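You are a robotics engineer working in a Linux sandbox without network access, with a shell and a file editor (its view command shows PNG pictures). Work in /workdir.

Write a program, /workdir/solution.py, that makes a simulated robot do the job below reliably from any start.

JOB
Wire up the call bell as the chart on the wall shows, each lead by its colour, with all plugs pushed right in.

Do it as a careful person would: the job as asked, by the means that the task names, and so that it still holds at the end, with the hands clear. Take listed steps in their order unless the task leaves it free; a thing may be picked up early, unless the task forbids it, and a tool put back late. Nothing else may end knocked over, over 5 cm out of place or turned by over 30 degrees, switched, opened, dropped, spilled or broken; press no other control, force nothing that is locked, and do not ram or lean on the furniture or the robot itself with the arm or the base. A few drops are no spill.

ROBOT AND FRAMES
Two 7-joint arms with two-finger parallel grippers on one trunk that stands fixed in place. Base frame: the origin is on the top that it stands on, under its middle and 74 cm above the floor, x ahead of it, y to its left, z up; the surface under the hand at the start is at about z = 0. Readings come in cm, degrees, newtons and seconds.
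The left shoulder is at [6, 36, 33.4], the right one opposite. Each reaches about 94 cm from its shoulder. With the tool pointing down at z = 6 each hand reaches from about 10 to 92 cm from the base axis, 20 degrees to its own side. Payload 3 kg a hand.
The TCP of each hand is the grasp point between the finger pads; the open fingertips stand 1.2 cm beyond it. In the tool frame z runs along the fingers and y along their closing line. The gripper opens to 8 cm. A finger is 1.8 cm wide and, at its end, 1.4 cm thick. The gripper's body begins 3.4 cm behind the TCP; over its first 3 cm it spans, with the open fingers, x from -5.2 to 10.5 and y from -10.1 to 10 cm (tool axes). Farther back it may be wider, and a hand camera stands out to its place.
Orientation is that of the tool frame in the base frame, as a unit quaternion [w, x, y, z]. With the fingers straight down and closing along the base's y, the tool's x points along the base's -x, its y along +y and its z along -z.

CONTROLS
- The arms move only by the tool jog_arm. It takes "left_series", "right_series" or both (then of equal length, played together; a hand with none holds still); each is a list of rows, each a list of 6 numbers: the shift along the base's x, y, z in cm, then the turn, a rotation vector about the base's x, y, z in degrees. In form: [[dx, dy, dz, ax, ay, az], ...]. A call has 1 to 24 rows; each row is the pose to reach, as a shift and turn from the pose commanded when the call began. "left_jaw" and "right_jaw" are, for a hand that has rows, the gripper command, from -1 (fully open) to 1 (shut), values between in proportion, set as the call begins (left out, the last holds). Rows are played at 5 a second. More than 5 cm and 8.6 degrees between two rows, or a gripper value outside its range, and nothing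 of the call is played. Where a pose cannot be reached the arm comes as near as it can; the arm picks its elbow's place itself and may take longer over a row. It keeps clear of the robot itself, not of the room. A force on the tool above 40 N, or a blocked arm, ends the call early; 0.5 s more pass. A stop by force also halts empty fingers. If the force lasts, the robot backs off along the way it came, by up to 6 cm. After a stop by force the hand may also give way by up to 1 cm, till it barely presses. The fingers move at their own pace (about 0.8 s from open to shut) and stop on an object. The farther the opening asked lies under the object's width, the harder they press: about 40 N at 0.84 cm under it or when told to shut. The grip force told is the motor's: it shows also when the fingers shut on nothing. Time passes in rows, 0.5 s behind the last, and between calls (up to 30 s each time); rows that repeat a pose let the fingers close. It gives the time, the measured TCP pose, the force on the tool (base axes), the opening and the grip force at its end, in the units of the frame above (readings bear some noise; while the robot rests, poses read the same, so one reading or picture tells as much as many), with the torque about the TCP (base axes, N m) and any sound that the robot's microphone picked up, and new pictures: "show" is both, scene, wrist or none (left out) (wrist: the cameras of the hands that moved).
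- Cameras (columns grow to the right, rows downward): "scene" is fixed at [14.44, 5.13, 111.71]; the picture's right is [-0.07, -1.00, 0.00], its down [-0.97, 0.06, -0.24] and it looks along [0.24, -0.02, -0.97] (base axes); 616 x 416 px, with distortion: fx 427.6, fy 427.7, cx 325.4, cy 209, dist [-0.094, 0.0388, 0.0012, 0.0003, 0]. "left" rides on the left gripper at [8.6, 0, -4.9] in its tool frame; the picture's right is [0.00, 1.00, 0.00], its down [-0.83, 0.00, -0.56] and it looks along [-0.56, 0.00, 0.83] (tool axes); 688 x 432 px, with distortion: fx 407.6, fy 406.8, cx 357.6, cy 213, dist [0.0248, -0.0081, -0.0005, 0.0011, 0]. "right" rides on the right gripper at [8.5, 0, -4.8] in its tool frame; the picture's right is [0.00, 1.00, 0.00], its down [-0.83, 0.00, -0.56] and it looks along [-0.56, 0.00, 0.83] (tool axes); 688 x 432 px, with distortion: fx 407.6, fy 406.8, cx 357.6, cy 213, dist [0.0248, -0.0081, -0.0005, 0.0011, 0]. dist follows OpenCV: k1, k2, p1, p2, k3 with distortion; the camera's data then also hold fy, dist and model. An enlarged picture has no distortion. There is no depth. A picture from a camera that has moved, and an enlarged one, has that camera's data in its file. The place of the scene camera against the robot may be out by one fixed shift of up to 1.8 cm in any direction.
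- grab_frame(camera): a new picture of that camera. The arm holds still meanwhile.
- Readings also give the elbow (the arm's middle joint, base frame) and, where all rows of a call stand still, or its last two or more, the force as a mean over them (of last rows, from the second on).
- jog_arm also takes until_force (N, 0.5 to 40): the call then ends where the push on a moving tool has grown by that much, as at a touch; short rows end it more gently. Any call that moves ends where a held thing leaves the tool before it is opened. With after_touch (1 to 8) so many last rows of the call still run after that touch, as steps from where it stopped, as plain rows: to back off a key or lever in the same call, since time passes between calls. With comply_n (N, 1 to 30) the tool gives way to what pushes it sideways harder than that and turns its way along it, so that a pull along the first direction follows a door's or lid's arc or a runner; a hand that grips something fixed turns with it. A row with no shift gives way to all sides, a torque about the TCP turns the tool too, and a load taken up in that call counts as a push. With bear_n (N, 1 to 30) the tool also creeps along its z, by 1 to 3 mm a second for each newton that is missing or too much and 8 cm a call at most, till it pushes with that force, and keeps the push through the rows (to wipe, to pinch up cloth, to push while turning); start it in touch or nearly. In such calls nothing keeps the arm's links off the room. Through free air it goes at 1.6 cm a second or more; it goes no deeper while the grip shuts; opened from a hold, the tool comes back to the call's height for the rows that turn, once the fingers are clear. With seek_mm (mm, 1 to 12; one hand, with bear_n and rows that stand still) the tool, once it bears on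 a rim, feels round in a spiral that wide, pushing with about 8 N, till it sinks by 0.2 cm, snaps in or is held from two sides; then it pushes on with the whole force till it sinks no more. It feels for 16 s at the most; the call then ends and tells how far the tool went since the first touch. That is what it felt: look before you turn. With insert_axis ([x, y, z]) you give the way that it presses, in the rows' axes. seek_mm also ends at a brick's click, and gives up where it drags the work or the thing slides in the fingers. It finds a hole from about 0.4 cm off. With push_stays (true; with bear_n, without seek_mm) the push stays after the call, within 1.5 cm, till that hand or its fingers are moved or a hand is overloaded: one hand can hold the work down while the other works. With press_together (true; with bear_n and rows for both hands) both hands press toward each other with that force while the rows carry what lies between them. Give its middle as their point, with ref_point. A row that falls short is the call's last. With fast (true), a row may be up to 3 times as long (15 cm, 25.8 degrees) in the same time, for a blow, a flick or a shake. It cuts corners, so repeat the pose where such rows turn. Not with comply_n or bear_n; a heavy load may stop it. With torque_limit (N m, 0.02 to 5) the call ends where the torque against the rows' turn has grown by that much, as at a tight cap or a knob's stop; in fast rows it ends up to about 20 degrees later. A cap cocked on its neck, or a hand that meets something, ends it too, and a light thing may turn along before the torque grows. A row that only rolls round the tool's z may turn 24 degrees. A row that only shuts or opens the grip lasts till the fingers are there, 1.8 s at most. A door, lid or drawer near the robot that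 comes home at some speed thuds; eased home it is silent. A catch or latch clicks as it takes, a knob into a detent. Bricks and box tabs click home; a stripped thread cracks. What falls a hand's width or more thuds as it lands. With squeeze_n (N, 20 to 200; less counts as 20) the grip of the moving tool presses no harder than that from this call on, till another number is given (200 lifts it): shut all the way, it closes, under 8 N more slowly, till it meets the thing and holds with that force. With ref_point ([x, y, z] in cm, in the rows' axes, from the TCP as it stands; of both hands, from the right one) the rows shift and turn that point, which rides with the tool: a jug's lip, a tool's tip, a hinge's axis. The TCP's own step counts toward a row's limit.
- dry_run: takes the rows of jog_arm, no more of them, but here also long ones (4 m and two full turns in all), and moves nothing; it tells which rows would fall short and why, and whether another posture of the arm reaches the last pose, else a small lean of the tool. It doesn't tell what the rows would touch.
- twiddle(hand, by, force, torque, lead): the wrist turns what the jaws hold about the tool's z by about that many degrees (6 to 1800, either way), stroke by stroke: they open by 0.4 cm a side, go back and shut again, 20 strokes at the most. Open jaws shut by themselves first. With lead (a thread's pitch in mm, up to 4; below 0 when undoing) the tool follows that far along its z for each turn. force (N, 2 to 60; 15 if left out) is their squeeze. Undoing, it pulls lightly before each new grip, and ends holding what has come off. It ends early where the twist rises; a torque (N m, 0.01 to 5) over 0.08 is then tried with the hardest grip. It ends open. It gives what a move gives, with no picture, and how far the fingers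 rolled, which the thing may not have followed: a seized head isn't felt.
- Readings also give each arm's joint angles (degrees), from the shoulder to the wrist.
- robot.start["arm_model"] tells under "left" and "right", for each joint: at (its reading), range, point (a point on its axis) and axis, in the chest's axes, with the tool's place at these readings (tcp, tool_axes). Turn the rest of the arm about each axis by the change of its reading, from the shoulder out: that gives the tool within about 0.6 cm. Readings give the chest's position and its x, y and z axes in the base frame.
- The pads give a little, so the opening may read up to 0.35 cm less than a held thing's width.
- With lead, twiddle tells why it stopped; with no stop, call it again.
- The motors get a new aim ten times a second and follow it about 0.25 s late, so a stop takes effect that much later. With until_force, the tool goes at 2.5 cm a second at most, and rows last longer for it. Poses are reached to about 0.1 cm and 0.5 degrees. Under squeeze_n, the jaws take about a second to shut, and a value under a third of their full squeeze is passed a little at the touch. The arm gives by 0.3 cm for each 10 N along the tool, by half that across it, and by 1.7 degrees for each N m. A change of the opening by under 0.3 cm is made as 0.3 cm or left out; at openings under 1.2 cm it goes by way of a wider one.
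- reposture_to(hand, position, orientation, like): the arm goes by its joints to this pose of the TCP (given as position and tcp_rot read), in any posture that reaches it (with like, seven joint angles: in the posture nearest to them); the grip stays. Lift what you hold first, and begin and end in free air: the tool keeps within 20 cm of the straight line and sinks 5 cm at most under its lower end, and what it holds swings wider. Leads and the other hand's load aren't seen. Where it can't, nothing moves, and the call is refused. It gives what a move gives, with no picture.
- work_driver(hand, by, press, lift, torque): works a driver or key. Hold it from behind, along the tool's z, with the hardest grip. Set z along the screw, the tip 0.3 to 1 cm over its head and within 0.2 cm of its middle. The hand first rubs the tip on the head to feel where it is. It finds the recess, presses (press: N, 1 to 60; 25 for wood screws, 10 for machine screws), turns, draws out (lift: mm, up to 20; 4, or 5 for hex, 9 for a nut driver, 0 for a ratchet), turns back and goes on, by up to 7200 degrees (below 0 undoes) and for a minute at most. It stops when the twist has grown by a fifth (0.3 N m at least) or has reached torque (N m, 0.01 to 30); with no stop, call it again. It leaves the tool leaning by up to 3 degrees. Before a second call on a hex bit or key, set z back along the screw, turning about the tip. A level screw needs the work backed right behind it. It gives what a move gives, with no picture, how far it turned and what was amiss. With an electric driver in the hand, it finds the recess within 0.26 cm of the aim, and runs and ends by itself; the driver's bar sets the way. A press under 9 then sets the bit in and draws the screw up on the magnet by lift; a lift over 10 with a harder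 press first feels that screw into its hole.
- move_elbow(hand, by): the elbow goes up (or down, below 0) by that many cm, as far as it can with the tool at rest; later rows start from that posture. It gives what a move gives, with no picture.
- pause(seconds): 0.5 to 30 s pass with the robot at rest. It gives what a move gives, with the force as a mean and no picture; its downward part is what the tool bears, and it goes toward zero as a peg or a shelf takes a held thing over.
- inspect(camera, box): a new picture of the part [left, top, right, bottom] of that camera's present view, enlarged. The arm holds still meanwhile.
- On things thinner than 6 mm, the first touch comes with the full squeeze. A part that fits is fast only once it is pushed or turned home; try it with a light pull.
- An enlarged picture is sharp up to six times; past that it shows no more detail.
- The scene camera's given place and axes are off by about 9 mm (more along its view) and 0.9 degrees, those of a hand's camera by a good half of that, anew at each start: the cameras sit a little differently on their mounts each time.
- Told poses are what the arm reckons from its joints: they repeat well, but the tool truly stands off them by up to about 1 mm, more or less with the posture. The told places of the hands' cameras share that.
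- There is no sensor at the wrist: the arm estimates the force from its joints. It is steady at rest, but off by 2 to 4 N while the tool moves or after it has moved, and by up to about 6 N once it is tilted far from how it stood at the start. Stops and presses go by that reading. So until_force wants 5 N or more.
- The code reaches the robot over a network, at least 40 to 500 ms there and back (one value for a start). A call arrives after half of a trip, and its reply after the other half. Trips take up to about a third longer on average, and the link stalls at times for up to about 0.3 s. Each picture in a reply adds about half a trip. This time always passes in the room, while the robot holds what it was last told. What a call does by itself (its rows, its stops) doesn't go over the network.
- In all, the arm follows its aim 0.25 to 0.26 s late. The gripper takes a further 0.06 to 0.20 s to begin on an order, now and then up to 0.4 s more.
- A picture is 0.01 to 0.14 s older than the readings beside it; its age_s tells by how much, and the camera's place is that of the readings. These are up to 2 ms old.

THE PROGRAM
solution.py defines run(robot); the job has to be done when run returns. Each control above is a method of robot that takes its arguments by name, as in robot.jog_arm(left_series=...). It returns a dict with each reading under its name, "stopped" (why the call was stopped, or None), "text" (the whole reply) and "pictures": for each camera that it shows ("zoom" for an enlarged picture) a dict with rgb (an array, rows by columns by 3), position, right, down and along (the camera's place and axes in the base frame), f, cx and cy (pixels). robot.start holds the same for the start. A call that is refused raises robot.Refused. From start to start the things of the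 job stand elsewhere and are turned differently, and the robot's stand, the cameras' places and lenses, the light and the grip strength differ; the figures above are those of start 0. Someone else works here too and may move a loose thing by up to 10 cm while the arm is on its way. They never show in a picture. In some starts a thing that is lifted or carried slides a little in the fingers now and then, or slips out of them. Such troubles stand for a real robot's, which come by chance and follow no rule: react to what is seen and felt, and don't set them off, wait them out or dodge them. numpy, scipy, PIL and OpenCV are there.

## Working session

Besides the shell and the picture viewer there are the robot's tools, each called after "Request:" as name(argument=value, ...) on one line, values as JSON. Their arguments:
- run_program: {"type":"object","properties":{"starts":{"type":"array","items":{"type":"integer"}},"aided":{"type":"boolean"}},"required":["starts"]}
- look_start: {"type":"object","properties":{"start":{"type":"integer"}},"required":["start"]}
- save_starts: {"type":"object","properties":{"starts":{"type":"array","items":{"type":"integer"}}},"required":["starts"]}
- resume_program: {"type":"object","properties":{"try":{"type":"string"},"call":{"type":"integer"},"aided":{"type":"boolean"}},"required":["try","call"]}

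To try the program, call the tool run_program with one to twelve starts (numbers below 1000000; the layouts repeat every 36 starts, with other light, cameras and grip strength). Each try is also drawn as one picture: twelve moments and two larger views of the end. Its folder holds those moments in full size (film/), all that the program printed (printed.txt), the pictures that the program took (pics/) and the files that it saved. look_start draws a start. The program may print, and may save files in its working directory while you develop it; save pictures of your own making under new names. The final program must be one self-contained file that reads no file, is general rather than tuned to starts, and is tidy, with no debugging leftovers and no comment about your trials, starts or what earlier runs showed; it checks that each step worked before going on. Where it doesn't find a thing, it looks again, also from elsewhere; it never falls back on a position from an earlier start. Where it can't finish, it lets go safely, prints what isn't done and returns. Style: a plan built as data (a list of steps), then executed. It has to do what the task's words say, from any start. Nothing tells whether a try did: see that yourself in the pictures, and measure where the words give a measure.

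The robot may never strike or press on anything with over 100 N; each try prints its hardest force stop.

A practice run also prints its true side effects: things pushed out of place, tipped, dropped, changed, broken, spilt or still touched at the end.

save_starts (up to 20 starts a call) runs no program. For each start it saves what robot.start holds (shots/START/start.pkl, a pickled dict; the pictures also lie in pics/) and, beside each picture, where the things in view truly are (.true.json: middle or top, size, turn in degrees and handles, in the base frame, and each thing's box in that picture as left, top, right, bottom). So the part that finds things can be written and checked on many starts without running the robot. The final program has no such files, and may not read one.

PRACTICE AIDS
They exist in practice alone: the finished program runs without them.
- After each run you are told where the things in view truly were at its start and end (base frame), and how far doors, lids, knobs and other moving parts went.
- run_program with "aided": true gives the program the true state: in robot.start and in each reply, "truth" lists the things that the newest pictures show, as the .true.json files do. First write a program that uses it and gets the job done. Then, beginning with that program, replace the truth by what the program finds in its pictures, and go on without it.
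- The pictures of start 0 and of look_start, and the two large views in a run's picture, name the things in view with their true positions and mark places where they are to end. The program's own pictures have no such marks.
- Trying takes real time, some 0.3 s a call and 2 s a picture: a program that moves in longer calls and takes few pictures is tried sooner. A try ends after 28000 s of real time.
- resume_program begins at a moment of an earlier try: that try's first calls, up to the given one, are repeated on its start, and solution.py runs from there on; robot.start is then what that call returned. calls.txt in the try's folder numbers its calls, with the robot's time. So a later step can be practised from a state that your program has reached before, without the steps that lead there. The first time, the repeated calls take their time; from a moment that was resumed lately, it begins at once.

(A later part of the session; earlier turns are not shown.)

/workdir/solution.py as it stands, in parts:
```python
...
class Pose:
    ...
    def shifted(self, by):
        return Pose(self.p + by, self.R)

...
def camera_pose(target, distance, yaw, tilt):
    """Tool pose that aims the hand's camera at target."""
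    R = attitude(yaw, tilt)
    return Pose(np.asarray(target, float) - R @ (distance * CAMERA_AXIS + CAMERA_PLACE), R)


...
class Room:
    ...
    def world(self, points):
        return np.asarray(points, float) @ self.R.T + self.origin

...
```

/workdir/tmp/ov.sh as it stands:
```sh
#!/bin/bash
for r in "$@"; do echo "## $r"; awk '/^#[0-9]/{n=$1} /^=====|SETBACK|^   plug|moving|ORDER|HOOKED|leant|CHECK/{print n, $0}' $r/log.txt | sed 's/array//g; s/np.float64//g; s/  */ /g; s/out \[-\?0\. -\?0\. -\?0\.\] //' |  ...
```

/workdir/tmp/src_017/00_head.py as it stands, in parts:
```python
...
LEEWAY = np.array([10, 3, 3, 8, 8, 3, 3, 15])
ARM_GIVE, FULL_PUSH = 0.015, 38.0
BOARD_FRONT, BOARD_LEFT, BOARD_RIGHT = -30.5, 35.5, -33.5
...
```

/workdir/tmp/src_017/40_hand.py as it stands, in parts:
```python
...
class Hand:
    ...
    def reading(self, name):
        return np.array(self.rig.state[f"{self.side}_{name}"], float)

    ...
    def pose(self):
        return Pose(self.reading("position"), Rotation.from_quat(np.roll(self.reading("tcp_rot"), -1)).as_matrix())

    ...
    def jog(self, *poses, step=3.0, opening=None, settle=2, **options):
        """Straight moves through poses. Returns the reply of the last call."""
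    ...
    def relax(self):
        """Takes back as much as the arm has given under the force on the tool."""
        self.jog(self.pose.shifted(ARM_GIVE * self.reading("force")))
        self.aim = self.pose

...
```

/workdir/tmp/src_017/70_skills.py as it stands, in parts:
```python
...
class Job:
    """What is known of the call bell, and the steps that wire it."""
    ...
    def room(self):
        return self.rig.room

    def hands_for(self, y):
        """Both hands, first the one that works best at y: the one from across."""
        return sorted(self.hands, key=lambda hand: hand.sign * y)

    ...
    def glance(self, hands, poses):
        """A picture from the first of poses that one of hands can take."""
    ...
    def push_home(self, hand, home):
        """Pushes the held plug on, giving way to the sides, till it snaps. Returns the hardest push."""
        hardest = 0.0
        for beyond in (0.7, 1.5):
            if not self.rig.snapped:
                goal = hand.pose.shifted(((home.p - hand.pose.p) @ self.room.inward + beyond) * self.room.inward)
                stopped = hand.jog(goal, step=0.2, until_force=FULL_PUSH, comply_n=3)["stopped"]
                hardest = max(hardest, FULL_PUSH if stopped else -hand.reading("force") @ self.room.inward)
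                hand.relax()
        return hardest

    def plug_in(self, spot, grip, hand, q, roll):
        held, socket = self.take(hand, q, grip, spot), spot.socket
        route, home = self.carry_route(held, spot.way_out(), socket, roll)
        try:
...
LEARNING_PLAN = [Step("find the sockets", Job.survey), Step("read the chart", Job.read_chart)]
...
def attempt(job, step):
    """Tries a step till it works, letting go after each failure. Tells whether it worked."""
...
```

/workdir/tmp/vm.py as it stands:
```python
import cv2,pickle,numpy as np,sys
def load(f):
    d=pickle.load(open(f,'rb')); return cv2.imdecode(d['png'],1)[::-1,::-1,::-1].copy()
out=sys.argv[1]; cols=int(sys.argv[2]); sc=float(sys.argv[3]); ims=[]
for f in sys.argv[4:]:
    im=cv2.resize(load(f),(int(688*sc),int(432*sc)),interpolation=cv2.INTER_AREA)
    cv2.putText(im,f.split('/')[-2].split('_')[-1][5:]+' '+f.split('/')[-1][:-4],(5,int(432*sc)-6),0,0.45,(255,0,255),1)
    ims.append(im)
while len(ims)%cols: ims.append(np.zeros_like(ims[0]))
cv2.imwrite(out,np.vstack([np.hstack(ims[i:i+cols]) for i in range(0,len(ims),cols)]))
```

```bash
cd /workdir && tmp/ov.sh runs/017_start65 | grep -v CHECK | cut -c1-160
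```

```text
## runs/017_start65
 ===== find the sockets
#36 ===== read the chart
#39 ===== find the loose plugs
#47 ===== wire the green lead
#58 plug green [42.6 16.9 1.3] -18 to 10 push 0.0 ('right', -0.0) cable 13 [(([44.7, 23.3, 1.3]), 17, (1.0))]
#81 plug green [46. 24.2 1.3] -4 to -3 push 0.0 ('right', 0.0) cable 13 []
#95 ===== wire the black lead
#107 plug black [38.4 28.8 1.3] 20 to 24 push 0.0 ('right', -0.0) cable 13 []
#132 plug black [36.7 3.9 1.3] -64 to 35 push 110.8 ('left', -0.0) out [-1.4 3. 0. ] cable 13 []
#132 moving lever 10 skew 0 crowd 0.0 awk 5.9 snag 0.0 [36.7 3.9 1.3] -> [31.7 14.3 1.3] -84 trouble 0.0 cost 11.9
#151 SETBACK Setback('a black plug was moved') 
#151 ===== wire the black lead
#160 SETBACK Setback('a black plug was moved') 
#160 ===== wire the black lead
#169 SETBACK Setback('a black plug was moved') 
#169 ===== wire the red lead
#178 plug red [32.2 11.2 1.3] -11 to 19 push 0.0 ('right', -0.0) cable 13 [(([32.7, 8.5, 1.3]), -70, (58.1))]
#178 moving lever 0 skew 0 crowd 0.3 awk 1.1 snag 0.0 [32.7 8.5 1.3] -> [38.8 -2.7 1.3] -16 trouble 0.0 cost 7.5
#199 plug red [38.7 -2.6 1.3] -15 to -7 push 35.9 ('left', 0.0) out [-5.1 1.4 -0. ] cable 13 []
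#199 moving lever 8 skew 0 crowd 0.2 awk 3.8 snag 0.0 [38.7 -2.6 1.3] -> [37.2 -5.5 1.3] -12 trouble 0.0 cost 9.9
#217 plug red [37.1 -1.3 1.3] 11 to -7 push 33.3 ('left', 0.0) out [-5.1 -1. 0. ] cable 13 []
#217 moving lever 1 skew 0 crowd 0.2 awk 2.9 snag 0.0 [37.1 -1.3 1.3] -> [32.6 3.2 1.3] 13 trouble 0.0 cost 8.1
#238 plug red [32.6 11.6 1.3] 27 to 19 push 0.0 ('right', -0.0) out [-4.3 -2.1 -0. ] cable 13 [(([32.6, 2.9, 1.3]), -71, (4.9))]
#265 plug red [32.9 2.7 1.3] 16 to -7 push 0.0 ('left', 0.0) cable 13 []
#281 ===== wire the blue lead
#290 plug blue [ 43. -17.4 1.3] -3 to -16 push 0.0 ('left', 0.0) cable 13 [(([ 40.6, -22.9, 1.3]), -36, (0.0))]
#313 plug blue [ 41.6 -24.3 1.3] -16 to 14 push 0.0 ('left', -0.0) cable 13 []
#327 ===== wire the yellow lead
#336 plug yellow [ 30.4 -11.2 1.3] 20 to -21 push 0.0 ('left', 0.0) cable 13 [(([31. , -5.4, 1.3]), 75, (0.0))]
#358 plug yellow [31.2 -3.9 1.3] 71 to 5 push 0.0 None cable 13 []
#358 moving lever 0 skew 0 crowd 0.0 awk 0.8 snag 0.0 [31.2 -3.9 1.3] -> [29.6 5.2 1.3] 75 trouble 0.0 cost 6.1
#379 plug yellow [29.2 4.9 1.3] 91 to 5 push 0.0 ('right', -0.0) out [ 0. -0. 0.] cable 12 []
#394 ===== check all plugs
#406 ===== find the loose plugs
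#417 ===== wire the black lead
#428 plug black [39.5 1.1 1.6] -69 to 35 push 59.0 None out [-1.1 2.8 0. ] cable 13 []
#428 moving lever 8 skew 0 crowd 0.0 awk 4.1 snag 0.0 [39.5 1.1 1.6] -> [31.1 10.1 1.3] -102 trouble 0.0 cost 12.8
#456 SETBACK Setback('the black plugs were not found again') 
#456 ===== wire the black lead
#474 SETBACK Setback('the black plugs were not found again') 
#474 ===== wire the black lead
#492 SETBACK Setback('the black plugs were not found again') 
#492 ===== check all plugs
#504 ===== find the loose plugs
#515 ===== wire the black lead
#535 SETBACK Setback('the black plugs were not found again') 
#535 ===== wire the black lead
#553 SETBACK Setback('a black plug was moved') 
#553 ===== wire the black lead
#568 SETBACK Setback('the black plugs were not found again') 
#568 ===== check all plugs
#580 ===== let go
#580 ===== take the hands clear
```

```bash
cd /workdir && cat tmp/tops.sh; ls runs/017_start65/v*study.pkl | xargs -n1 basename | cut -c2-5 | tr '\n' ' '; tmp/tops.sh 017_start65 58 81 107 132 151 428 456 553
```

```text
#!/bin/bash
# usage: tops.sh run call... : the top view of each study
r=$1; shift; fs=""
for n in "$@"; do f=$(ls runs/$r/v*_study.pkl | awk -v n=$n '{k=substr($0,index($0,"/v")+2,4)+0; if(k<=n) a[++i]=$0} END{print a[i-2]}'); fs="$fs $f"; done
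python3 tmp/vm.py tmp/m.png 3 0.66 $fs
0052 0055 0058 0075 0078 0081 0098 0101 0104 0107 0126 0129 0132 0145 0148 0151 0154 0157 0160 0163 0166 0169 0172 0175 0178 0193 0196 0199 0211 0214 0217 0232 0235 0238 0259 0262 0265 0284 0287 0290 0307 0310 0313 0330 0333 0336 0352 0355 0358 0373 0376 0379 0422 0425 0428 0444 0450 0456 0462 0468 0474 0480 0486 0492 0523 0529 0535 0541 0547 0550 0553 0556 0562 0568 
```

View /workdir/tmp/m.png

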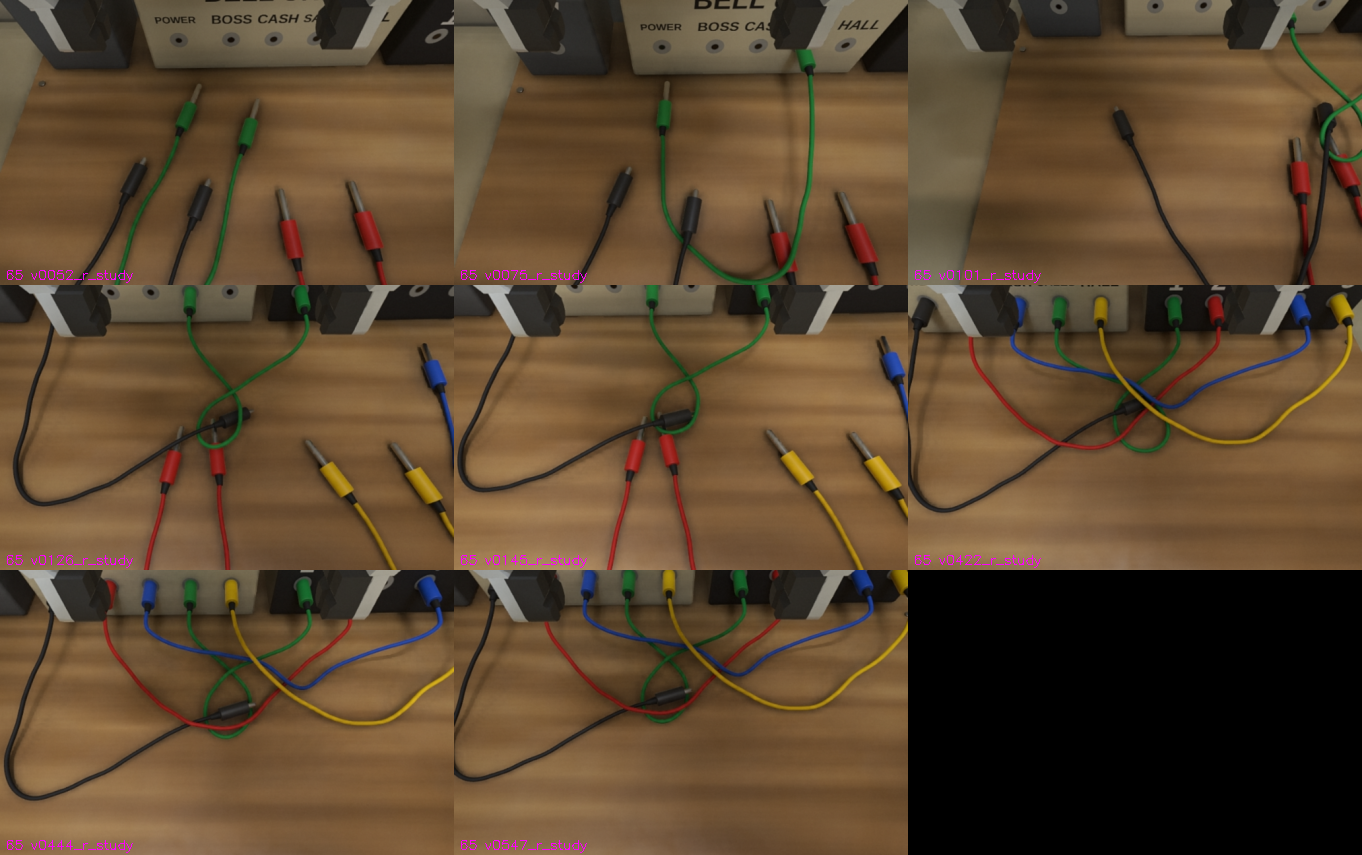

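```bash
cd /workdir && tmp/ov.sh runs/017_start39 | grep -v CHECK | cut -c1-160; tmp/tops.sh 017_start39 113 146 171 190 210 230 250 272 620
```

```text
## runs/017_start39
 ===== find the sockets
#36 ===== read the chart
#39 ===== find the loose plugs
#47 ===== wire the black lead
#58 plug black [39.4 30. 1.3] -2 to 30 push 0.0 ('right', -0.0) cable 13 [(([39.1, 23.2, 1.3]), -43, (0.0))]
#81 plug black [40.3 21.1 1.3] -27 to 20 push 0.0 ('right', -0.0) cable 13 []
#95 ===== wire the yellow lead
#107 plug yellow [ 41.9 -15.7 1.3] 23 to -25 push 16.4 ('left', 0.0) cable 13 [(([39.6, -9.1, 1.3]), 40, (2.2))]
#107 moving lever 0 skew 0 crowd 0.0 awk 2.4 snag 0.1 [ 41.9 -15.7 1.3] -> [ 39. -14.4 1.3] 12 trouble 0.0 cost 7.6
#126 plug yellow [39.4 -9.2 1.3] 24 to 1 push 3.6 ('left', -0.0) cable 13 [(([ 39.2, -14.3, 1.3]), -42, (0.0))]
#126 moving lever 0 skew 0 crowd 0.0 awk 0.2 snag 0.0 [39.4 -9.2 1.3] -> [36.5 -9.5 1.3] 10 trouble 0.0 cost 1.5
#145 plug yellow [36.3 -9.5 1.3] 13 to 1 push 0.0 ('left', -0.0) cable 13 [(([ 39.3, -14.3, 1.3]), -41, (4.4))]
#170 plug yellow [ 41.3 -16.9 1.3] -1 to -25 push 34.4 ('left', 0.0) cable 4 []
#170 moving lever 0 skew 0 crowd 0.0 awk 1.9 snag 0.0 [ 41.3 -16.9 1.3] -> [ 41. -14.7 1.3] -33 trouble 0.0 cost 3.1
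#189 plug yellow [ 41.2 -14.5 1.3] -27 to -25 push 59.3 ('left', 0.0) cable 3 []
#189 moving lever 0 skew 0 crowd 0.0 awk 2.0 snag 0.0 [ 41.2 -14.5 1.3] -> [ 41.1 -10.1 1.3] -33 trouble 0.0 cost 3.8
#208 plug yellow [42.1 -9.9 1.3] -7 to -25 push 54.4 ('left', 0.0) cable 13 []
#208 moving lever 11 skew -28 crowd 0.9 awk 8.3 snag 3.2 [42.1 -9.9 1.3] -> [41.9 -7.5 1.3] -30 trouble 0.0 cost 17.9
#226 plug yellow [41.3 -9.4 1.3] -31 to -25 push 65.9 ('left', 0.0) cable 4 []
#226 moving lever 0 skew 0 crowd 0.0 awk 3.2 snag 0.0 [41.3 -9.4 1.3] -> [ 44.4 -13.6 1.3] -19 trouble 0.0 cost 5.7
#245 plug yellow [ 44.2 -13.8 1.3] -19 to -25 push 64.5 ('left', 0.0) cable 3 []
#245 moving NONE 3
#245 moving NONE 3
#245 SETBACK Blocked('a yellow plug lies where it cannot be taken') 
#245 ===== wire the red lead
#256 plug red [36.1 9.8 1.3] 8 to 14 push 12.5 ('right', -0.0) cable 13 [(([37.6, 3.8, 1.3]), -49, (33.9))]
#256 moving lever 0 skew 0 crowd 0.8 awk 1.7 snag 0.0 [36.1 9.8 1.3] -> [37.5 19.1 1.3] 21 trouble 0.0 cost 7.0
#275 plug red [37.5 19. 1.3] 21 to 14 push 4.9 ('right', -0.0) out [-2. -0.8 -0. ] cable 13 []
#275 moving lever 8 skew 0 crowd 0.0 awk 3.8 snag 0.0 [37.5 19. 1.3] -> [34.6 18.6 1.3] 8 trouble 0.0 cost 7.7
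#293 plug red [34.6 18.6 1.3] 8 to 14 push 6.5 ('right', -0.0) out [-1.6 -0.2 0. ] cable 13 []
#318 plug red [37.7 2.1 1.3] -38 to -12 push 6.5 ('right', 0.0) out [-2.6 2. 0. ] cable 13 []
#318 moving lever 1 skew 0 crowd 0.0 awk 2.6 snag 0.0 [37.7 2.1 1.3] -> [40.7 3.7 1.3] -34 trouble 0.0 cost 5.6
#336 plug red [40.2 3.1 1.3] -41 to -12 push 0.0 ('right', 0.0) out [-0.8 0.7 -0. ] cable 13 []
#354 ===== wire the green lead
#363 plug green [39.8 10.6 1.3] -3 to 5 push 13.2 ('right', -0.0) out [-5.3 0.2 0. ] cable 13 [(([38.1, 13.7, 1.3]), 47, (15.3))]
#363 moving lever 2 skew 0 crowd 0.0 awk 2.0 snag 0.0 [39.8 10.6 1.3] -> [33.8 9.1 1.3] -4 trouble 0.0 cost 6.2
#381 plug green [33.7 9. 1.3] -4 to 5 push 0.0 ('right', -0.0) cable 11 [(([38.1, 13.7, 1.3]), 47, (23.8))]
#381 moving lever 0 skew 0 crowd 0.0 awk 0.2 snag 0.0 [38.1 13.7 1.3] -> [35.1 15.5 1.3] -2 trouble 0.0 cost 1.8
#400 plug green [33.7 9. 1.3] -6 to 5 push 0.0 ('right', -0.0) cable 13 [(([35.1, 15.3, 1.3]), 60, (0.0))]
#423 plug green [36.5 18. 1.3] 45 to -7 push 0.0 ('right', 0.0) out [-0.9 -0.9 -0. ] cable 13 []
#437 ===== wire the blue lead
#449 plug blue [ 37.6 -25. 1.3] -48 to -21 push 0.0 ('left', 0.0) cable 13 [(([ 41. , -14.3, 1.3]), 33, (31.6))]
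#449 moving lever 1 skew 28 crowd 1.0 awk 5.5 snag 0.1 [ 41. -14.3 1.3] -> [ 42.7 -20.1 1.3] -27 trouble 0.0 cost 15.4
#467 plug blue [ 42.3 -20.7 1.3] -40 to -21 push 15.2 None out [-4.1 3.5 0. ] cable 13 [(([ 37.7, -24.9, 1.3]), -47, (7.8))]
#467 moving lever 1 skew 0 crowd 0.6 awk 3.1 snag 0.0 [ 42.3 -20.7 1.3] -> [ 42.7 -13.8 1.3] -4 trouble 0.0 cost 7.6
#485 plug blue [ 37.7 -24.9 1.3] -40 to -21 push 0.0 ('left', 0.0) cable 13 [(([ 42.4, -15.2, 1.3]), 28, (25.1))]
#485 moving lever 1 skew 0 crowd 1.8 awk 3.6 snag 0.0 [ 42.4 -15.2 1.3] -> [ 41. -18. 1.3] -15 trouble 0.0 cost 10.8
#503 plug blue [ 37.7 -24.9 1.3] -40 to -21 push 2.5 ('left', 0.0) cable 13 [(([ 40.4, -18.8, 1.3]), 36, (20.1))]
#528 plug blue [ 40.9 -18.8 1.3] -51 to 10 push 19.3 ('right', -0.0) out [-3.1 3.9 0. ] cable 13 []
#528 moving lever 11 skew 0 crowd 0.5 awk 5.1 snag 0.1 [ 40.9 -18.8 1.3] -> [ 38.2 -11.1 1.3] -38 trouble 0.0 cost 14.2
#550 plug blue [ 39.8 -13.4 1.3] -33 to 10 push 34.4 ('right', -0.0) cable 4 []
#550 moving NONE 0
#550 moving lever 1 skew 28 crowd 5.2 awk 5.5 snag 0.2 [ 39.8 -13.4 1.3] -> [ 38.4 -16.3 1.3] -26 trouble 0.0 cost 18.8
#568 plug blue [ 38.9 -16.8 1.3] -36 to 10 push 3.5 ('left', -0.0) cable 13 []
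#584 ===== check all plugs
#599 ===== find the loose plugs
#609 ===== wire the yellow lead
#625 plug yellow [ 43.1 -16.3 1.3] -59 to -25 push 41.9 None cable 13 []
#625 moving NONE 0
#625 moving NONE 0
#625 SETBACK Blocked('a yellow plug lies where it cannot be taken') 
#625 ===== check all plugs
#640 ===== find the loose plugs
#650 ===== wire the yellow lead
#650 SETBACK Blocked('it is taking too long') 
#650 ===== check all plugs
#665 ===== let go
#665 ===== take the hands clear
```

View /workdir/tmp/m.png

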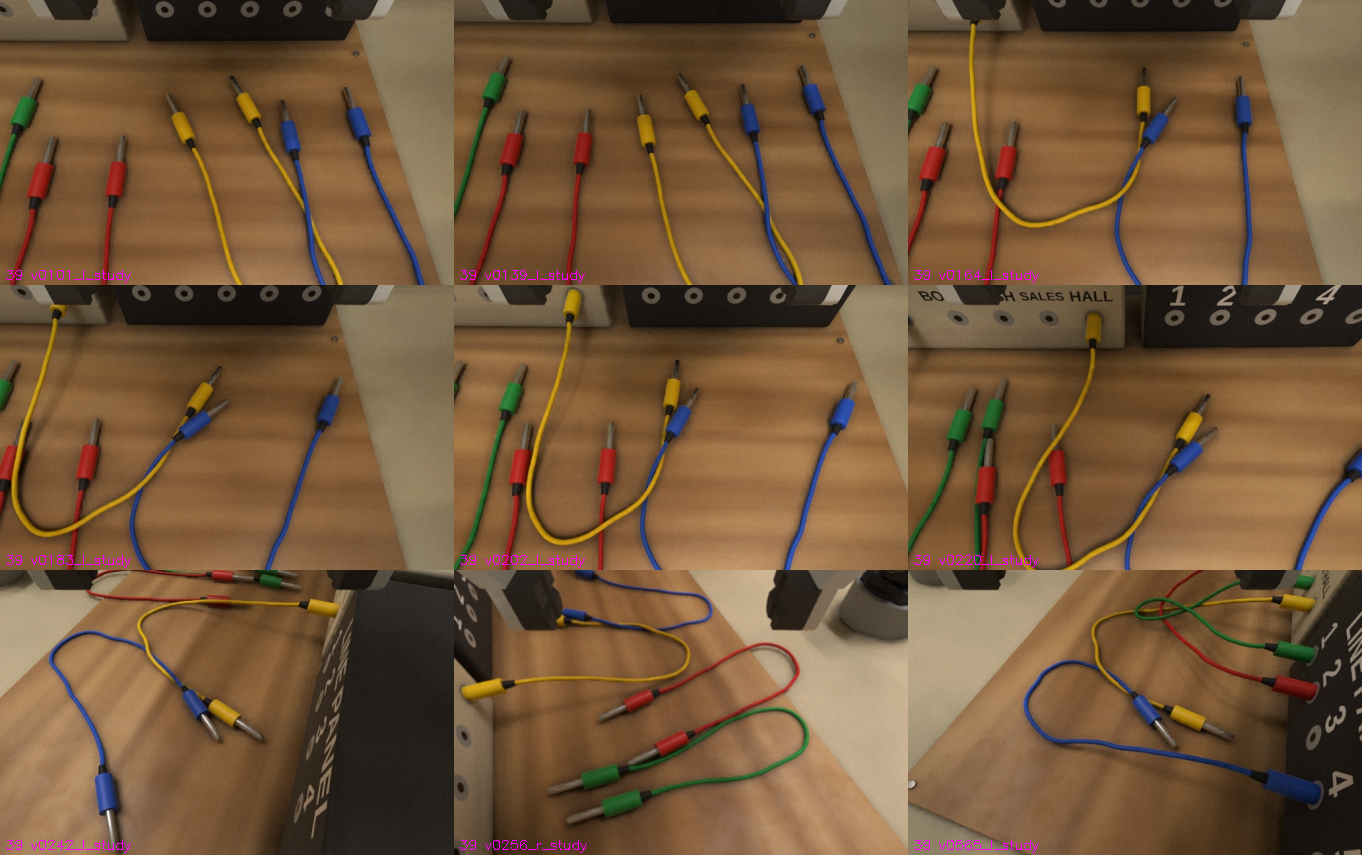

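```bash
cd /workdir && cat tmp/fl.py; sed -n 20,40p tmp/ld.py; ls runs/017_start39/ | grep -i scan | head; ls -d runs/01[0-7]*/ | wc -l
```

```text
exec(open('/workdir/tmp/rp.py').read())
ims=[]
for r in sys.argv[1:]:
    fs=sorted(glob.glob(f'runs/{r}/v*scan_board.pkl'))[:2]; room=roomof(fs[0]); acc=None
    for f in fs:
        v=loadv(f); im,pts,seen=v.flatten(room.world([-2,36,.8]),-room.left,-room.inward,(72,42),9.5)
        w=(seen*(1e-3+np.exp(-(np.linalg.norm(pts[...,:2]-v.eye[:2],axis=-1)/12)**2)))
        if acc is None: acc,W=im*seen[...,None],w
        else: acc=np.where((w>W)[...,None],im,acc)
    im=np.ascontiguousarray(np.clip(acc*1.2,0,255)).astype(np.uint8); cv2.putText(im,r,(4,14),0,0.5,(255,255,255),1); ims.append(im)
while len(ims)%2: ims.append(ims[0]*0)
save('tmp/m.png',np.vstack([np.hstack(ims[i:i+2]) for i in range(0,len(ims),2)]))
    for t in v.state.get('truth',[]):
        if 'plug' in t['name']:
            a=turn('z',t['yaw']+90)[:,0]; out.append((t['name'].split()[0],np.array(t['centre'])+a*(4-t['size'][2]/2),a,t['tilt']))
    return out
def err(p,T):
    c,s,a,tilt=min(T,key=lambda t:np.linalg.norm(t[1]-p.shoulder)+100*(t[0]!=p.colour)); d=p.shoulder-s
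    return np.array([d@a,d@np.cross(UP,a),d[2],(heading(p.axis)-heading(a)+180)%360-180,np.degrees(p.axis[2]),tilt-90])
v0042_r_scan_board.pkl
v0047_l_scan_board.pkl
v0604_r_scan_board.pkl
v0609_l_scan_board.pkl
v0614_r_scan_board.pkl
v0645_r_scan_board.pkl
v0650_l_scan_board.pkl
33
```

```bash
cd /workdir && python3 - <<'EOF'
def sub(f,a,b):
    s=open(f).read(); assert s.count(a)==1,(f,a,s.count(a)); open(f,'w').write(s.replace(a,b))
sub('src/40_hand.py','''        self.jog(self.pose.shifted(ARM_GIVE * self.reading("force")))
''','''        self.jog(self.aim.shifted(ARM_GIVE * self.reading("force")))
''')
sub('src/00_head.py','ARM_GIVE, FULL_PUSH = 0.015, 38.0','ARM_GIVE, FULL_PUSH, LAST_PUSH = 0.025, 38.0, 15.0')
sub('src/70_skills.py','''        """Pushes the held plug on, giving way to the sides, till it snaps. Returns the hardest push."""''','''        """Pushes the held plug on, giving way to the sides, till it snaps, and then up to its stop. Returns the hardest push."""''')
sub('src/70_skills.py','''                hand.relax()
        return hardest
''','''                hand.relax()
        if self.rig.snapped:
            hand.jog(hand.aim.shifted(1.0 * self.room.inward), step=0.12, until_force=LAST_PUSH)
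            hand.relax()
        return hardest
''')
EOF
./mk.sh && cat >> solution.py <<'EOF'

def run(robot):
    job = Job(robot)
    if attempt(job, LEARNING_PLAN[0]):
        for y in (15, -15):
            for x, d, tilt in ((-15, 34, 0), (-19, 34, -14)):
                poses = [camera_pose(job.room.world([x, y, 0]), d, 0, tilt)]
                def scan_board(): job.glance(job.hands_for(y), poses)
                scan_board()
EOF
```

```text
1604 solution.py
```

Request:
run_program(starts=[0,1,2,3,4,5,6,7,8,9,10,11], aided=true)

```text
start 0: the program ran to its end; ended at 79 s after 50 calls; force stops 0; side effects: none; picture: runs/019_start0/film.png
truly, at the start (base frame, cm): black lead middle [18.3, 19.2, 0.8]; black plug middle [28.7, 25.2, 1.3], turned -76.0 degrees; black plug middle [30.4, 18.7, 1.4], turned -78.0 degrees; green lead middle [30.3, 16.3, 0.9]; green plug middle [43.2, 14.2, 1.3], turned -115.0 degrees; green plug middle [40.4, 8.0, 1.3], turned -115.0 degrees; red lead middle [32.0, -1.5, 0.9]; red plug middle [44.6, 2.0, 1.3], turned -90.0 degrees; red plug middle [44.6, -4.8, 1.3], turned -90.0 degrees; yellow lead middle [27.0, -12.1, 0.9]; yellow plug middle [39.7, -9.2, 1.3], turned -93.0 degrees; yellow plug middle [39.4, -16.0, 1.3], turned -93.0 degrees; blue lead middle [26.0, -21.6, 0.8]; blue plug middle [38.9, -19.5, 1.3], turned -96.0 degrees; blue plug middle [38.3, -26.2, 1.3], turned -96.0 degrees
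truly, at the end (base frame, cm): green lead middle [30.3, 16.3, 0.9]; green plug middle [43.2, 14.2, 1.3], turned -115.0 degrees; green plug middle [40.4, 8.0, 1.3], turned -115.0 degrees; red lead middle [32.0, -1.5, 0.9]; red plug middle [44.6, 2.0, 1.3], turned -90.0 degrees; red plug middle [44.6, -4.8, 1.3], turned -90.0 degrees; yellow lead middle [27.0, -12.1, 0.9]; yellow plug middle [39.7, -9.2, 1.3], turned -93.0 degrees; yellow plug middle [39.4, -16.0, 1.3], turned -93.0 degrees; blue lead middle [26.0, -21.6, 0.8]; blue plug middle [38.9, -19.5, 1.3], turned -96.0 degrees; blue plug middle [38.3, -26.2, 1.3], turned -96.0 degrees

start 1: the program ran to its end; ended at 68 s after 51 calls; force stops 0; side effects: none; picture: runs/019_start1/film.png
truly, at the start (base frame, cm): black lead middle [34.1, 23.7, 0.9]; black plug middle [45.9, 26.1, 1.3], turned -95.0 degrees; black plug middle [45.3, 19.3, 1.3], turned -95.0 degrees; green lead middle [31.2, 9.0, 0.9]; green plug middle [42.9, 14.8, 1.3], turned -79.0 degrees; green plug middle [44.2, 8.1, 1.3], turned -79.0 degrees; red lead middle [21.9, -4.4, 0.8]; red plug middle [33.3, 2.3, 1.3], turned -74.0 degrees; red plug middle [34.8, -4.4, 1.3], turned -75.0 degrees; yellow lead middle [31.8, -5.8, 0.9]; yellow plug middle [43.2, 0.4, 1.3], turned -77.0 degrees; yellow plug middle [44.8, -6.2, 1.3], turned -77.0 degrees; blue lead middle [31.2, -23.6, 0.9]; blue plug middle [43.9, -20.6, 1.3], turned -92.0 degrees; blue plug middle [43.7, -27.4, 1.3], turned -92.0 degrees
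truly, at the end (base frame, cm): black lead middle [34.1, 23.7, 0.9]; black plug middle [45.9, 26.1, 1.3], turned -95.0 degrees; black plug middle [45.3, 19.3, 1.3], turned -95.0 degrees; green lead middle [31.2, 9.0, 0.9]; green plug middle [42.9, 14.8, 1.3], turned -79.0 degrees; green plug middle [44.2, 8.1, 1.3], turned -79.0 degrees; red lead middle [21.9, -4.4, 0.8]; red plug middle [33.3, 2.3, 1.3], turned -74.0 degrees; red plug middle [34.8, -4.4, 1.3], turned -75.0 degrees; yellow lead middle [31.8, -5.8, 0.9]; yellow plug middle [43.2, 0.4, 1.3], turned -77.0 degrees; yellow plug middle [44.8, -6.2, 1.3], turned -77.0 degrees; blue lead middle [31.2, -23.6, 0.9]; blue plug middle [43.9, -20.6, 1.3], turned -92.0 degrees; blue plug middle [43.7, -27.4, 1.3], turned -92.0 degrees

start 2: the program ran to its end; ended at 69 s after 51 calls; force stops 0; side effects: none; picture: runs/019_start2/film.png
truly, at the start (base frame, cm): black lead middle [27.4, 18.8, 0.9]; black plug middle [37.7, 25.1, 1.3], turned -75.0 degrees; black plug middle [39.5, 18.5, 1.3], turned -75.0 degrees; green lead middle [21.7, 14.3, 0.8]; green plug middle [34.8, 13.1, 1.3], turned -109.0 degrees; green plug middle [32.0, 6.4, 1.3], turned -111.0 degrees; red lead middle [31.7, 6.0, 0.9]; red plug middle [44.7, 7.2, 1.3], turned -100.0 degrees; red plug middle [43.6, 0.5, 1.3], turned -100.0 degrees; yellow lead middle [20.3, -10.0, 0.7]; yellow plug middle [32.9, -6.8, 1.3], turned -91.0 degrees; yellow plug middle [32.8, -13.5, 1.3], turned -91.0 degrees; blue lead middle [24.9, -27.3, 0.7]; blue plug middle [35.9, -20.3, 1.3], turned -72.0 degrees; blue plug middle [38.0, -26.8, 1.3], turned -72.0 degrees
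truly, at the end (base frame, cm): black lead middle [27.4, 18.8, 0.9]; black plug middle [37.7, 25.1, 1.3], turned -75.0 degrees; black plug middle [39.5, 18.5, 1.3], turned -75.0 degrees; green lead middle [21.7, 14.3, 0.8]; green plug middle [34.8, 13.1, 1.3], turned -109.0 degrees; green plug middle [32.0, 6.4, 1.3], turned -111.0 degrees; red lead middle [31.7, 6.0, 0.9]; red plug middle [44.7, 7.2, 1.3], turned -100.0 degrees; red plug middle [43.6, 0.5, 1.3], turned -100.0 degrees; yellow lead middle [20.3, -10.0, 0.7]; yellow plug middle [32.9, -6.8, 1.3], turned -91.0 degrees; yellow plug middle [32.8, -13.5, 1.3], turned -91.0 degrees; blue lead middle [24.9, -27.3, 0.7]; blue plug middle [35.9, -20.3, 1.3], turned -72.0 degrees; blue plug middle [38.0, -26.8, 1.3], turned -72.0 degrees

start 3: the program ran to its end; ended at 69 s after 51 calls; force stops 0; side effects: none; picture: runs/019_start3/film.png
truly, at the start (base frame, cm): black lead middle [26.1, 27.2, 0.8]; black plug middle [37.8, 30.0, 1.3], turned -93.0 degrees; black plug middle [37.5, 23.3, 1.3], turned -93.0 degrees; green lead middle [28.6, 10.4, 0.9]; green plug middle [41.4, 13.3, 1.3], turned -92.0 degrees; green plug middle [41.1, 6.5, 1.3], turned -92.0 degrees; red lead middle [21.3, -0.7, 0.7]; red plug middle [33.8, 2.8, 1.3], turned -89.0 degrees; red plug middle [33.9, -3.9, 1.3], turned -89.0 degrees; yellow lead middle [28.7, -17.2, 0.9]; yellow plug middle [39.2, -9.2, 1.3], turned -65.0 degrees; yellow plug middle [41.5, -15.8, 1.3], turned -67.0 degrees; blue lead middle [26.4, -25.0, 0.9]; blue plug middle [38.1, -20.0, 1.3], turned -86.0 degrees; blue plug middle [39.6, -27.0, 1.3], turned -85.0 degrees
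truly, at the end (base frame, cm): black lead middle [26.1, 27.2, 0.8]; black plug middle [37.8, 30.0, 1.3], turned -93.0 degrees; black plug middle [37.5, 23.3, 1.3], turned -93.0 degrees; green lead middle [28.6, 10.4, 0.9]; green plug middle [41.4, 13.3, 1.3], turned -92.0 degrees; green plug middle [41.1, 6.5, 1.3], turned -92.0 degrees; red lead middle [21.3, -0.7, 0.7]; red plug middle [33.8, 2.8, 1.3], turned -89.0 degrees; red plug middle [33.9, -3.9, 1.3], turned -89.0 degrees; yellow lead middle [28.7, -17.2, 0.9]; yellow plug middle [39.2, -9.2, 1.3], turned -65.0 degrees; yellow plug middle [41.5, -15.8, 1.3], turned -67.0 degrees; blue lead middle [26.4, -25.0, 0.9]; blue plug middle [38.1, -20.0, 1.3], turned -86.0 degrees; blue plug middle [39.6, -27.0, 1.3], turned -85.0 degrees

start 4: the program ran to its end; ended at 74 s after 51 calls; force stops 0; side effects: none; picture: runs/019_start4/film.png
truly, at the start (base frame, cm): black lead middle [30.3, 21.8, 0.9]; black plug middle [40.0, 29.1, 1.3], turned -69.0 degrees; black plug middle [42.3, 22.7, 1.3], turned -69.0 degrees; green lead middle [25.3, 15.0, 1.0]; green plug middle [37.9, 18.2, 1.3], turned -92.0 degrees; green plug middle [37.9, 11.4, 1.3], turned -90.0 degrees; red lead middle [23.2, 0.7, 0.8]; red plug middle [35.1, 7.3, 1.3], turned -73.0 degrees; red plug middle [35.5, 0.7, 1.3], turned -74.0 degrees; yellow lead middle [23.7, -5.1, 0.8]; yellow plug middle [36.3, -3.8, 1.3], turned -95.0 degrees; yellow plug middle [35.8, -10.6, 1.3], turned -103.0 degrees; blue lead middle [20.1, -16.9, 0.7]; blue plug middle [33.3, -14.6, 1.3], turned -91.0 degrees; blue plug middle [32.2, -21.2, 1.3], turned -98.0 degrees
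truly, at the end (base frame, cm): black lead middle [30.3, 21.8, 0.9]; black plug middle [40.0, 29.1, 1.3], turned -69.0 degrees; black plug middle [42.3, 22.7, 1.3], turned -69.0 degrees; green lead middle [25.3, 15.0, 1.0]; green plug middle [37.9, 18.2, 1.3], turned -92.0 degrees; green plug middle [37.9, 11.4, 1.3], turned -90.0 degrees; red lead middle [23.2, 0.7, 0.8]; red plug middle [35.1, 7.3, 1.3], turned -73.0 degrees; red plug middle [35.5, 0.7, 1.3], turned -74.0 degrees; yellow lead middle [23.7, -5.1, 0.8]; yellow plug middle [36.3, -3.8, 1.3], turned -95.0 degrees; yellow plug middle [35.8, -10.6, 1.3], turned -103.0 degrees; blue lead middle [20.1, -16.9, 0.7]; blue plug middle [33.3, -14.6, 1.3], turned -91.0 degrees; blue plug middle [32.2, -21.2, 1.3], turned -98.0 degrees

start 5: the program ran to its end; ended at 70 s after 50 calls; force stops 0; side effects: none; picture: runs/019_start5/film.png
truly, at the start (base frame, cm): black lead middle [17.9, 16.5, 0.7]; black plug middle [29.5, 19.5, 1.3], turned -91.0 degrees; black plug middle [29.5, 12.8, 1.4], turned -93.0 degrees; green lead middle [26.2, 9.3, 0.9]; green plug middle [37.7, 15.4, 1.3], turned -77.0 degrees; green plug middle [39.2, 8.8, 1.3], turned -77.0 degrees; red lead middle [27.4, -1.2, 0.9]; red plug middle [39.5, 3.5, 1.3], turned -84.0 degrees; red plug middle [40.2, -3.3, 1.3], turned -84.0 degrees; yellow lead middle [19.8, -11.9, 0.7]; yellow plug middle [32.5, -9.4, 1.3], turned -94.0 degrees; yellow plug middle [32.1, -16.1, 1.3], turned -94.0 degrees; blue lead middle [30.8, -24.1, 0.9]; blue plug middle [42.6, -18.7, 1.3], turned -81.0 degrees; blue plug middle [43.8, -25.4, 1.3], turned -81.0 degrees
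truly, at the end (base frame, cm): black lead middle [17.9, 16.5, 0.7]; black plug middle [29.5, 12.8, 1.4], turned -93.0 degrees; green lead middle [26.2, 9.3, 0.9]; green plug middle [37.7, 15.4, 1.3], turned -77.0 degrees; green plug middle [39.2, 8.8, 1.3], turned -77.0 degrees; red lead middle [27.4, -1.2, 0.9]; red plug middle [39.5, 3.5, 1.3], turned -84.0 degrees; red plug middle [40.2, -3.3, 1.3], turned -84.0 degrees; yellow lead middle [19.8, -11.9, 0.7]; yellow plug middle [32.5, -9.4, 1.3], turned -94.0 degrees; yellow plug middle [32.1, -16.1, 1.3], turned -94.0 degrees; blue lead middle [30.8, -24.1, 0.9]; blue plug middle [42.6, -18.7, 1.3], turned -81.0 degrees; blue plug middle [43.8, -25.4, 1.3], turned -81.0 degrees

start 6: the program ran to its end; ended at 79 s after 50 calls; force stops 0; side effects: none; picture: runs/019_start6/film.png
truly, at the start (base frame, cm): black lead middle [21.0, 15.7, 0.7]; black plug middle [31.5, 23.5, 1.3], turned -65.0 degrees; black plug middle [31.6, 16.8, 1.3], turned -60.0 degrees; green lead middle [31.7, 10.0, 0.9]; green plug middle [44.1, 14.1, 1.3], turned -85.0 degrees; green plug middle [44.5, 7.3, 1.3], turned -87.0 degrees; red lead middle [20.9, -4.7, 0.7]; red plug middle [32.2, 1.7, 1.3], turned -76.0 degrees; red plug middle [33.9, -4.8, 1.3], turned -76.0 degrees; yellow lead middle [30.6, -10.5, 1.0]; yellow plug middle [43.3, -7.3, 1.3], turned -95.0 degrees; yellow plug middle [42.7, -14.1, 1.3], turned -95.0 degrees; blue lead middle [18.8, -16.2, 0.7]; blue plug middle [31.1, -12.0, 1.3], turned -86.0 degrees; blue plug middle [31.6, -18.7, 1.3], turned -86.0 degrees
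truly, at the end (base frame, cm): black lead middle [21.0, 15.7, 0.7]; black plug middle [31.6, 16.8, 1.3], turned -60.0 degrees; green lead middle [31.7, 10.0, 0.9]; green plug middle [44.1, 14.1, 1.3], turned -85.0 degrees; green plug middle [44.5, 7.3, 1.3], turned -87.0 degrees; red lead middle [20.9, -4.7, 0.7]; red plug middle [32.2, 1.7, 1.3], turned -76.0 degrees; red plug middle [33.9, -4.8, 1.3], turned -76.0 degrees; yellow lead middle [30.6, -10.5, 1.0]; yellow plug middle [43.3, -7.3, 1.3], turned -95.0 degrees; yellow plug middle [42.7, -14.1, 1.3], turned -95.0 degrees; blue lead middle [18.8, -16.2, 0.7]; blue plug middle [31.1, -12.0, 1.3], turned -86.0 degrees; blue plug middle [31.6, -18.7, 1.3], turned -86.0 degrees

start 7: the program ran to its end; ended at 79 s after 50 calls; force stops 0; side effects: none; picture: runs/019_start7/film.png
truly, at the start (base frame, cm): black lead middle [30.8, 21.6, 0.9]; black plug middle [42.4, 25.0, 1.3], turned -90.0 degrees; black plug middle [42.4, 18.2, 1.3], turned -90.0 degrees; green lead middle [31.2, 10.0, 0.9]; green plug middle [43.8, 13.4, 1.3], turned -90.0 degrees; green plug middle [43.8, 6.6, 1.3], turned -90.0 degrees; red lead middle [28.6, 0.8, 0.9]; red plug middle [42.1, 2.3, 1.3], turned -94.0 degrees; red plug middle [40.1, -3.9, 1.3], turned -97.0 degrees; yellow lead middle [26.5, -8.4, 0.9]; yellow plug middle [39.5, -8.5, 1.3], turned -105.0 degrees; yellow plug middle [37.7, -15.1, 1.3], turned -106.0 degrees; blue lead middle [31.1, -23.7, 0.9]; blue plug middle [43.9, -21.1, 1.3], turned -94.0 degrees; blue plug middle [43.5, -27.9, 1.3], turned -94.0 degrees
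truly, at the end (base frame, cm): black lead middle [30.8, 21.6, 0.9]; black plug middle [42.4, 25.0, 1.3], turned -90.0 degrees; black plug middle [42.4, 18.2, 1.3], turned -90.0 degrees; green lead middle [31.2, 10.0, 0.9]; green plug middle [43.8, 13.4, 1.3], turned -90.0 degrees; green plug middle [43.8, 6.6, 1.3], turned -90.0 degrees; red lead middle [28.6, 0.8, 0.9]; red plug middle [42.1, 2.3, 1.3], turned -94.0 degrees; red plug middle [40.1, -3.9, 1.3], turned -97.0 degrees; yellow lead middle [26.5, -8.4, 0.9]; yellow plug middle [39.5, -8.5, 1.3], turned -105.0 degrees; yellow plug middle [37.7, -15.1, 1.3], turned -106.0 degrees; blue lead middle [31.1, -23.7, 0.9]; blue plug middle [43.9, -21.1, 1.3], turned -94.0 degrees; blue plug middle [43.5, -27.9, 1.3], turned -94.0 degrees

start 8: the program ran to its end; ended at 68 s after 51 calls; force stops 0; side effects: none; picture: runs/019_start8/film.png
truly, at the start (base frame, cm): black lead middle [26.4, 25.8, 0.9]; black plug middle [38.0, 29.0, 1.3], turned -91.0 degrees; black plug middle [37.9, 22.2, 1.3], turned -91.0 degrees; green lead middle [28.0, 12.1, 0.9]; green plug middle [40.9, 14.3, 1.3], turned -95.0 degrees; green plug middle [40.2, 7.5, 1.3], turned -95.0 degrees; red lead middle [27.0, 0.6, 0.9]; red plug middle [39.9, 2.3, 1.3], turned -98.0 degrees; red plug middle [39.0, -4.4, 1.3], turned -98.0 degrees; yellow lead middle [28.5, -12.6, 0.9]; yellow plug middle [40.7, -8.1, 1.3], turned -85.0 degrees; yellow plug middle [41.3, -14.9, 1.3], turned -85.0 degrees; blue lead middle [24.3, -24.1, 0.8]; blue plug middle [36.8, -20.6, 1.3], turned -89.0 degrees; blue plug middle [36.9, -27.3, 1.3], turned -89.0 degrees
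truly, at the end (base frame, cm): black lead middle [26.4, 25.8, 0.9]; black plug middle [38.0, 29.0, 1.3], turned -91.0 degrees; black plug middle [37.9, 22.2, 1.3], turned -91.0 degrees; green lead middle [28.0, 12.1, 0.9]; green plug middle [40.9, 14.3, 1.3], turned -95.0 degrees; green plug middle [40.2, 7.5, 1.3], turned -95.0 degrees; red lead middle [27.0, 0.6, 0.9]; red plug middle [39.9, 2.3, 1.3], turned -98.0 degrees; red plug middle [39.0, -4.4, 1.3], turned -98.0 degrees; yellow lead middle [28.5, -12.6, 0.9]; yellow plug middle [40.7, -8.1, 1.3], turned -85.0 degrees; yellow plug middle [41.3, -14.9, 1.3], turned -85.0 degrees; blue lead middle [24.3, -24.1, 0.8]; blue plug middle [36.8, -20.6, 1.3], turned -89.0 degrees; blue plug middle [36.9, -27.3, 1.3], turned -89.0 degrees

start 9: the program ran to its end; ended at 90 s after 50 calls; force stops 0; side effects: none; picture: runs/019_start9/film.png
truly, at the start (base frame, cm): black lead middle [31.6, 27.1, 0.9]; black plug middle [43.5, 28.8, 1.3], turned -98.0 degrees; green lead middle [27.7, 18.1, 0.9]; green plug middle [40.4, 15.2, 1.3], turned -118.0 degrees; green plug middle [37.2, 9.2, 1.3], turned -118.0 degrees; red lead middle [25.4, 1.8, 0.8]; red plug middle [38.4, 2.9, 1.3], turned -100.0 degrees; red plug middle [37.2, -3.7, 1.3], turned -100.0 degrees; yellow lead middle [24.2, -11.4, 0.8]; yellow plug middle [37.9, -8.8, 1.3], turned -86.0 degrees; yellow plug middle [35.6, -15.5, 1.3], turned -93.0 degrees; blue lead middle [30.7, -21.3, 0.9]; blue plug middle [43.6, -19.3, 1.3], turned -97.0 degrees; blue plug middle [42.8, -26.0, 1.3], turned -97.0 degrees
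truly, at the end (base frame, cm): black lead middle [31.6, 27.1, 0.9]; black plug middle [43.5, 28.8, 1.3], turned -98.0 degrees; black plug middle [42.6, 22.1, 1.3], turned -98.0 degrees; green lead middle [27.7, 18.1, 0.9]; green plug middle [40.4, 15.2, 1.3], turned -118.0 degrees; green plug middle [37.2, 9.2, 1.3], turned -118.0 degrees; red lead middle [25.4, 1.8, 0.8]; red plug middle [38.4, 2.9, 1.3], turned -100.0 degrees; red plug middle [37.2, -3.7, 1.3], turned -100.0 degrees; yellow lead middle [24.2, -11.4, 0.8]; yellow plug middle [37.9, -8.8, 1.3], turned -86.0 degrees; yellow plug middle [35.6, -15.5, 1.3], turned -93.0 degrees; blue lead middle [30.7, -21.3, 0.9]; blue plug middle [43.6, -19.3, 1.3], turned -97.0 degrees; blue plug middle [42.8, -26.0, 1.3], turned -97.0 degrees

start 10: the program ran to its end; ended at 73 s after 51 calls; force stops 0; side effects: none; picture: runs/019_start10/film.png
truly, at the start (base frame, cm): black lead middle [31.8, 26.0, 0.9]; black plug middle [43.7, 28.4, 1.3], turned -95.0 degrees; black plug middle [43.1, 21.6, 1.3], turned -95.0 degrees; green lead middle [25.5, 13.8, 0.8]; green plug middle [38.3, 16.3, 1.3], turned -94.0 degrees; green plug middle [37.9, 9.5, 1.3], turned -94.0 degrees; red lead middle [30.9, 2.2, 0.9]; red plug middle [43.6, 5.4, 1.3], turned -91.0 degrees; red plug middle [43.5, -1.4, 1.3], turned -91.0 degrees; yellow lead middle [20.6, -7.1, 0.7]; yellow plug middle [32.7, -3.0, 1.3], turned -88.0 degrees; yellow plug middle [33.6, -8.7, 1.3], turned -82.0 degrees; blue lead middle [27.6, -20.4, 0.9]; blue plug middle [40.5, -18.4, 1.3], turned -96.0 degrees; blue plug middle [39.7, -25.2, 1.3], turned -96.0 degrees
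truly, at the end (base frame, cm): black lead middle [31.8, 26.0, 0.9]; black plug middle [43.7, 28.4, 1.3], turned -95.0 degrees; black plug middle [43.1, 21.6, 1.3], turned -95.0 degrees; green lead middle [25.5, 13.8, 0.8]; green plug middle [38.3, 16.3, 1.3], turned -94.0 degrees; green plug middle [37.9, 9.5, 1.3], turned -94.0 degrees; red lead middle [30.9, 2.2, 0.9]; red plug middle [43.6, 5.4, 1.3], turned -91.0 degrees; red plug middle [43.5, -1.4, 1.3], turned -91.0 degrees; yellow lead middle [20.6, -7.1, 0.7]; yellow plug middle [32.7, -3.0, 1.3], turned -88.0 degrees; yellow plug middle [33.6, -8.7, 1.3], turned -82.0 degrees; blue lead middle [27.6, -20.4, 0.9]; blue plug middle [40.5, -18.4, 1.3], turned -96.0 degrees; blue plug middle [39.7, -25.2, 1.3], turned -96.0 degrees

start 11: the program ran to its end; ended at 77 s after 51 calls; force stops 0; side effects: none; picture: runs/019_start11/film.png
truly, at the start (base frame, cm): black lead middle [24.8, 24.1, 0.8]; black plug middle [36.0, 28.6, 1.3], turned -85.0 degrees; black plug middle [36.6, 21.8, 1.3], turned -85.0 degrees; green lead middle [22.3, 11.3, 0.7]; green plug middle [35.2, 13.0, 1.3], turned -97.0 degrees; green plug middle [34.4, 6.4, 1.3], turned -97.0 degrees; red lead middle [25.3, -1.2, 0.8]; red plug middle [38.0, 1.5, 1.3], turned -93.0 degrees; red plug middle [37.7, -5.3, 1.3], turned -93.0 degrees; yellow lead middle [32.0, -11.5, 0.9]; yellow plug middle [44.8, -9.1, 1.3], turned -95.0 degrees; yellow plug middle [44.2, -15.9, 1.3], turned -95.0 degrees; blue lead middle [25.9, -24.1, 0.8]; blue plug middle [38.5, -20.6, 1.3], turned -89.0 degrees; blue plug middle [38.6, -27.4, 1.3], turned -89.0 degrees
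truly, at the end (base frame, cm): black lead middle [24.8, 24.1, 0.8]; green lead middle [22.3, 11.3, 0.7]; green plug middle [35.2, 13.0, 1.3], turned -97.0 degrees; green plug middle [34.4, 6.4, 1.3], turned -97.0 degrees; red lead middle [25.3, -1.2, 0.8]; red plug middle [38.0, 1.5, 1.3], turned -93.0 degrees; red plug middle [37.7, -5.3, 1.3], turned -93.0 degrees; yellow lead middle [32.0, -11.5, 0.9]; yellow plug middle [44.8, -9.1, 1.3], turned -95.0 degrees; yellow plug middle [44.2, -15.9, 1.3], turned -95.0 degrees; blue lead middle [25.9, -24.1, 0.8]; blue plug middle [38.5, -20.6, 1.3], turned -89.0 degrees; blue plug middle [38.6, -27.4, 1.3], turned -89.0 degrees
```

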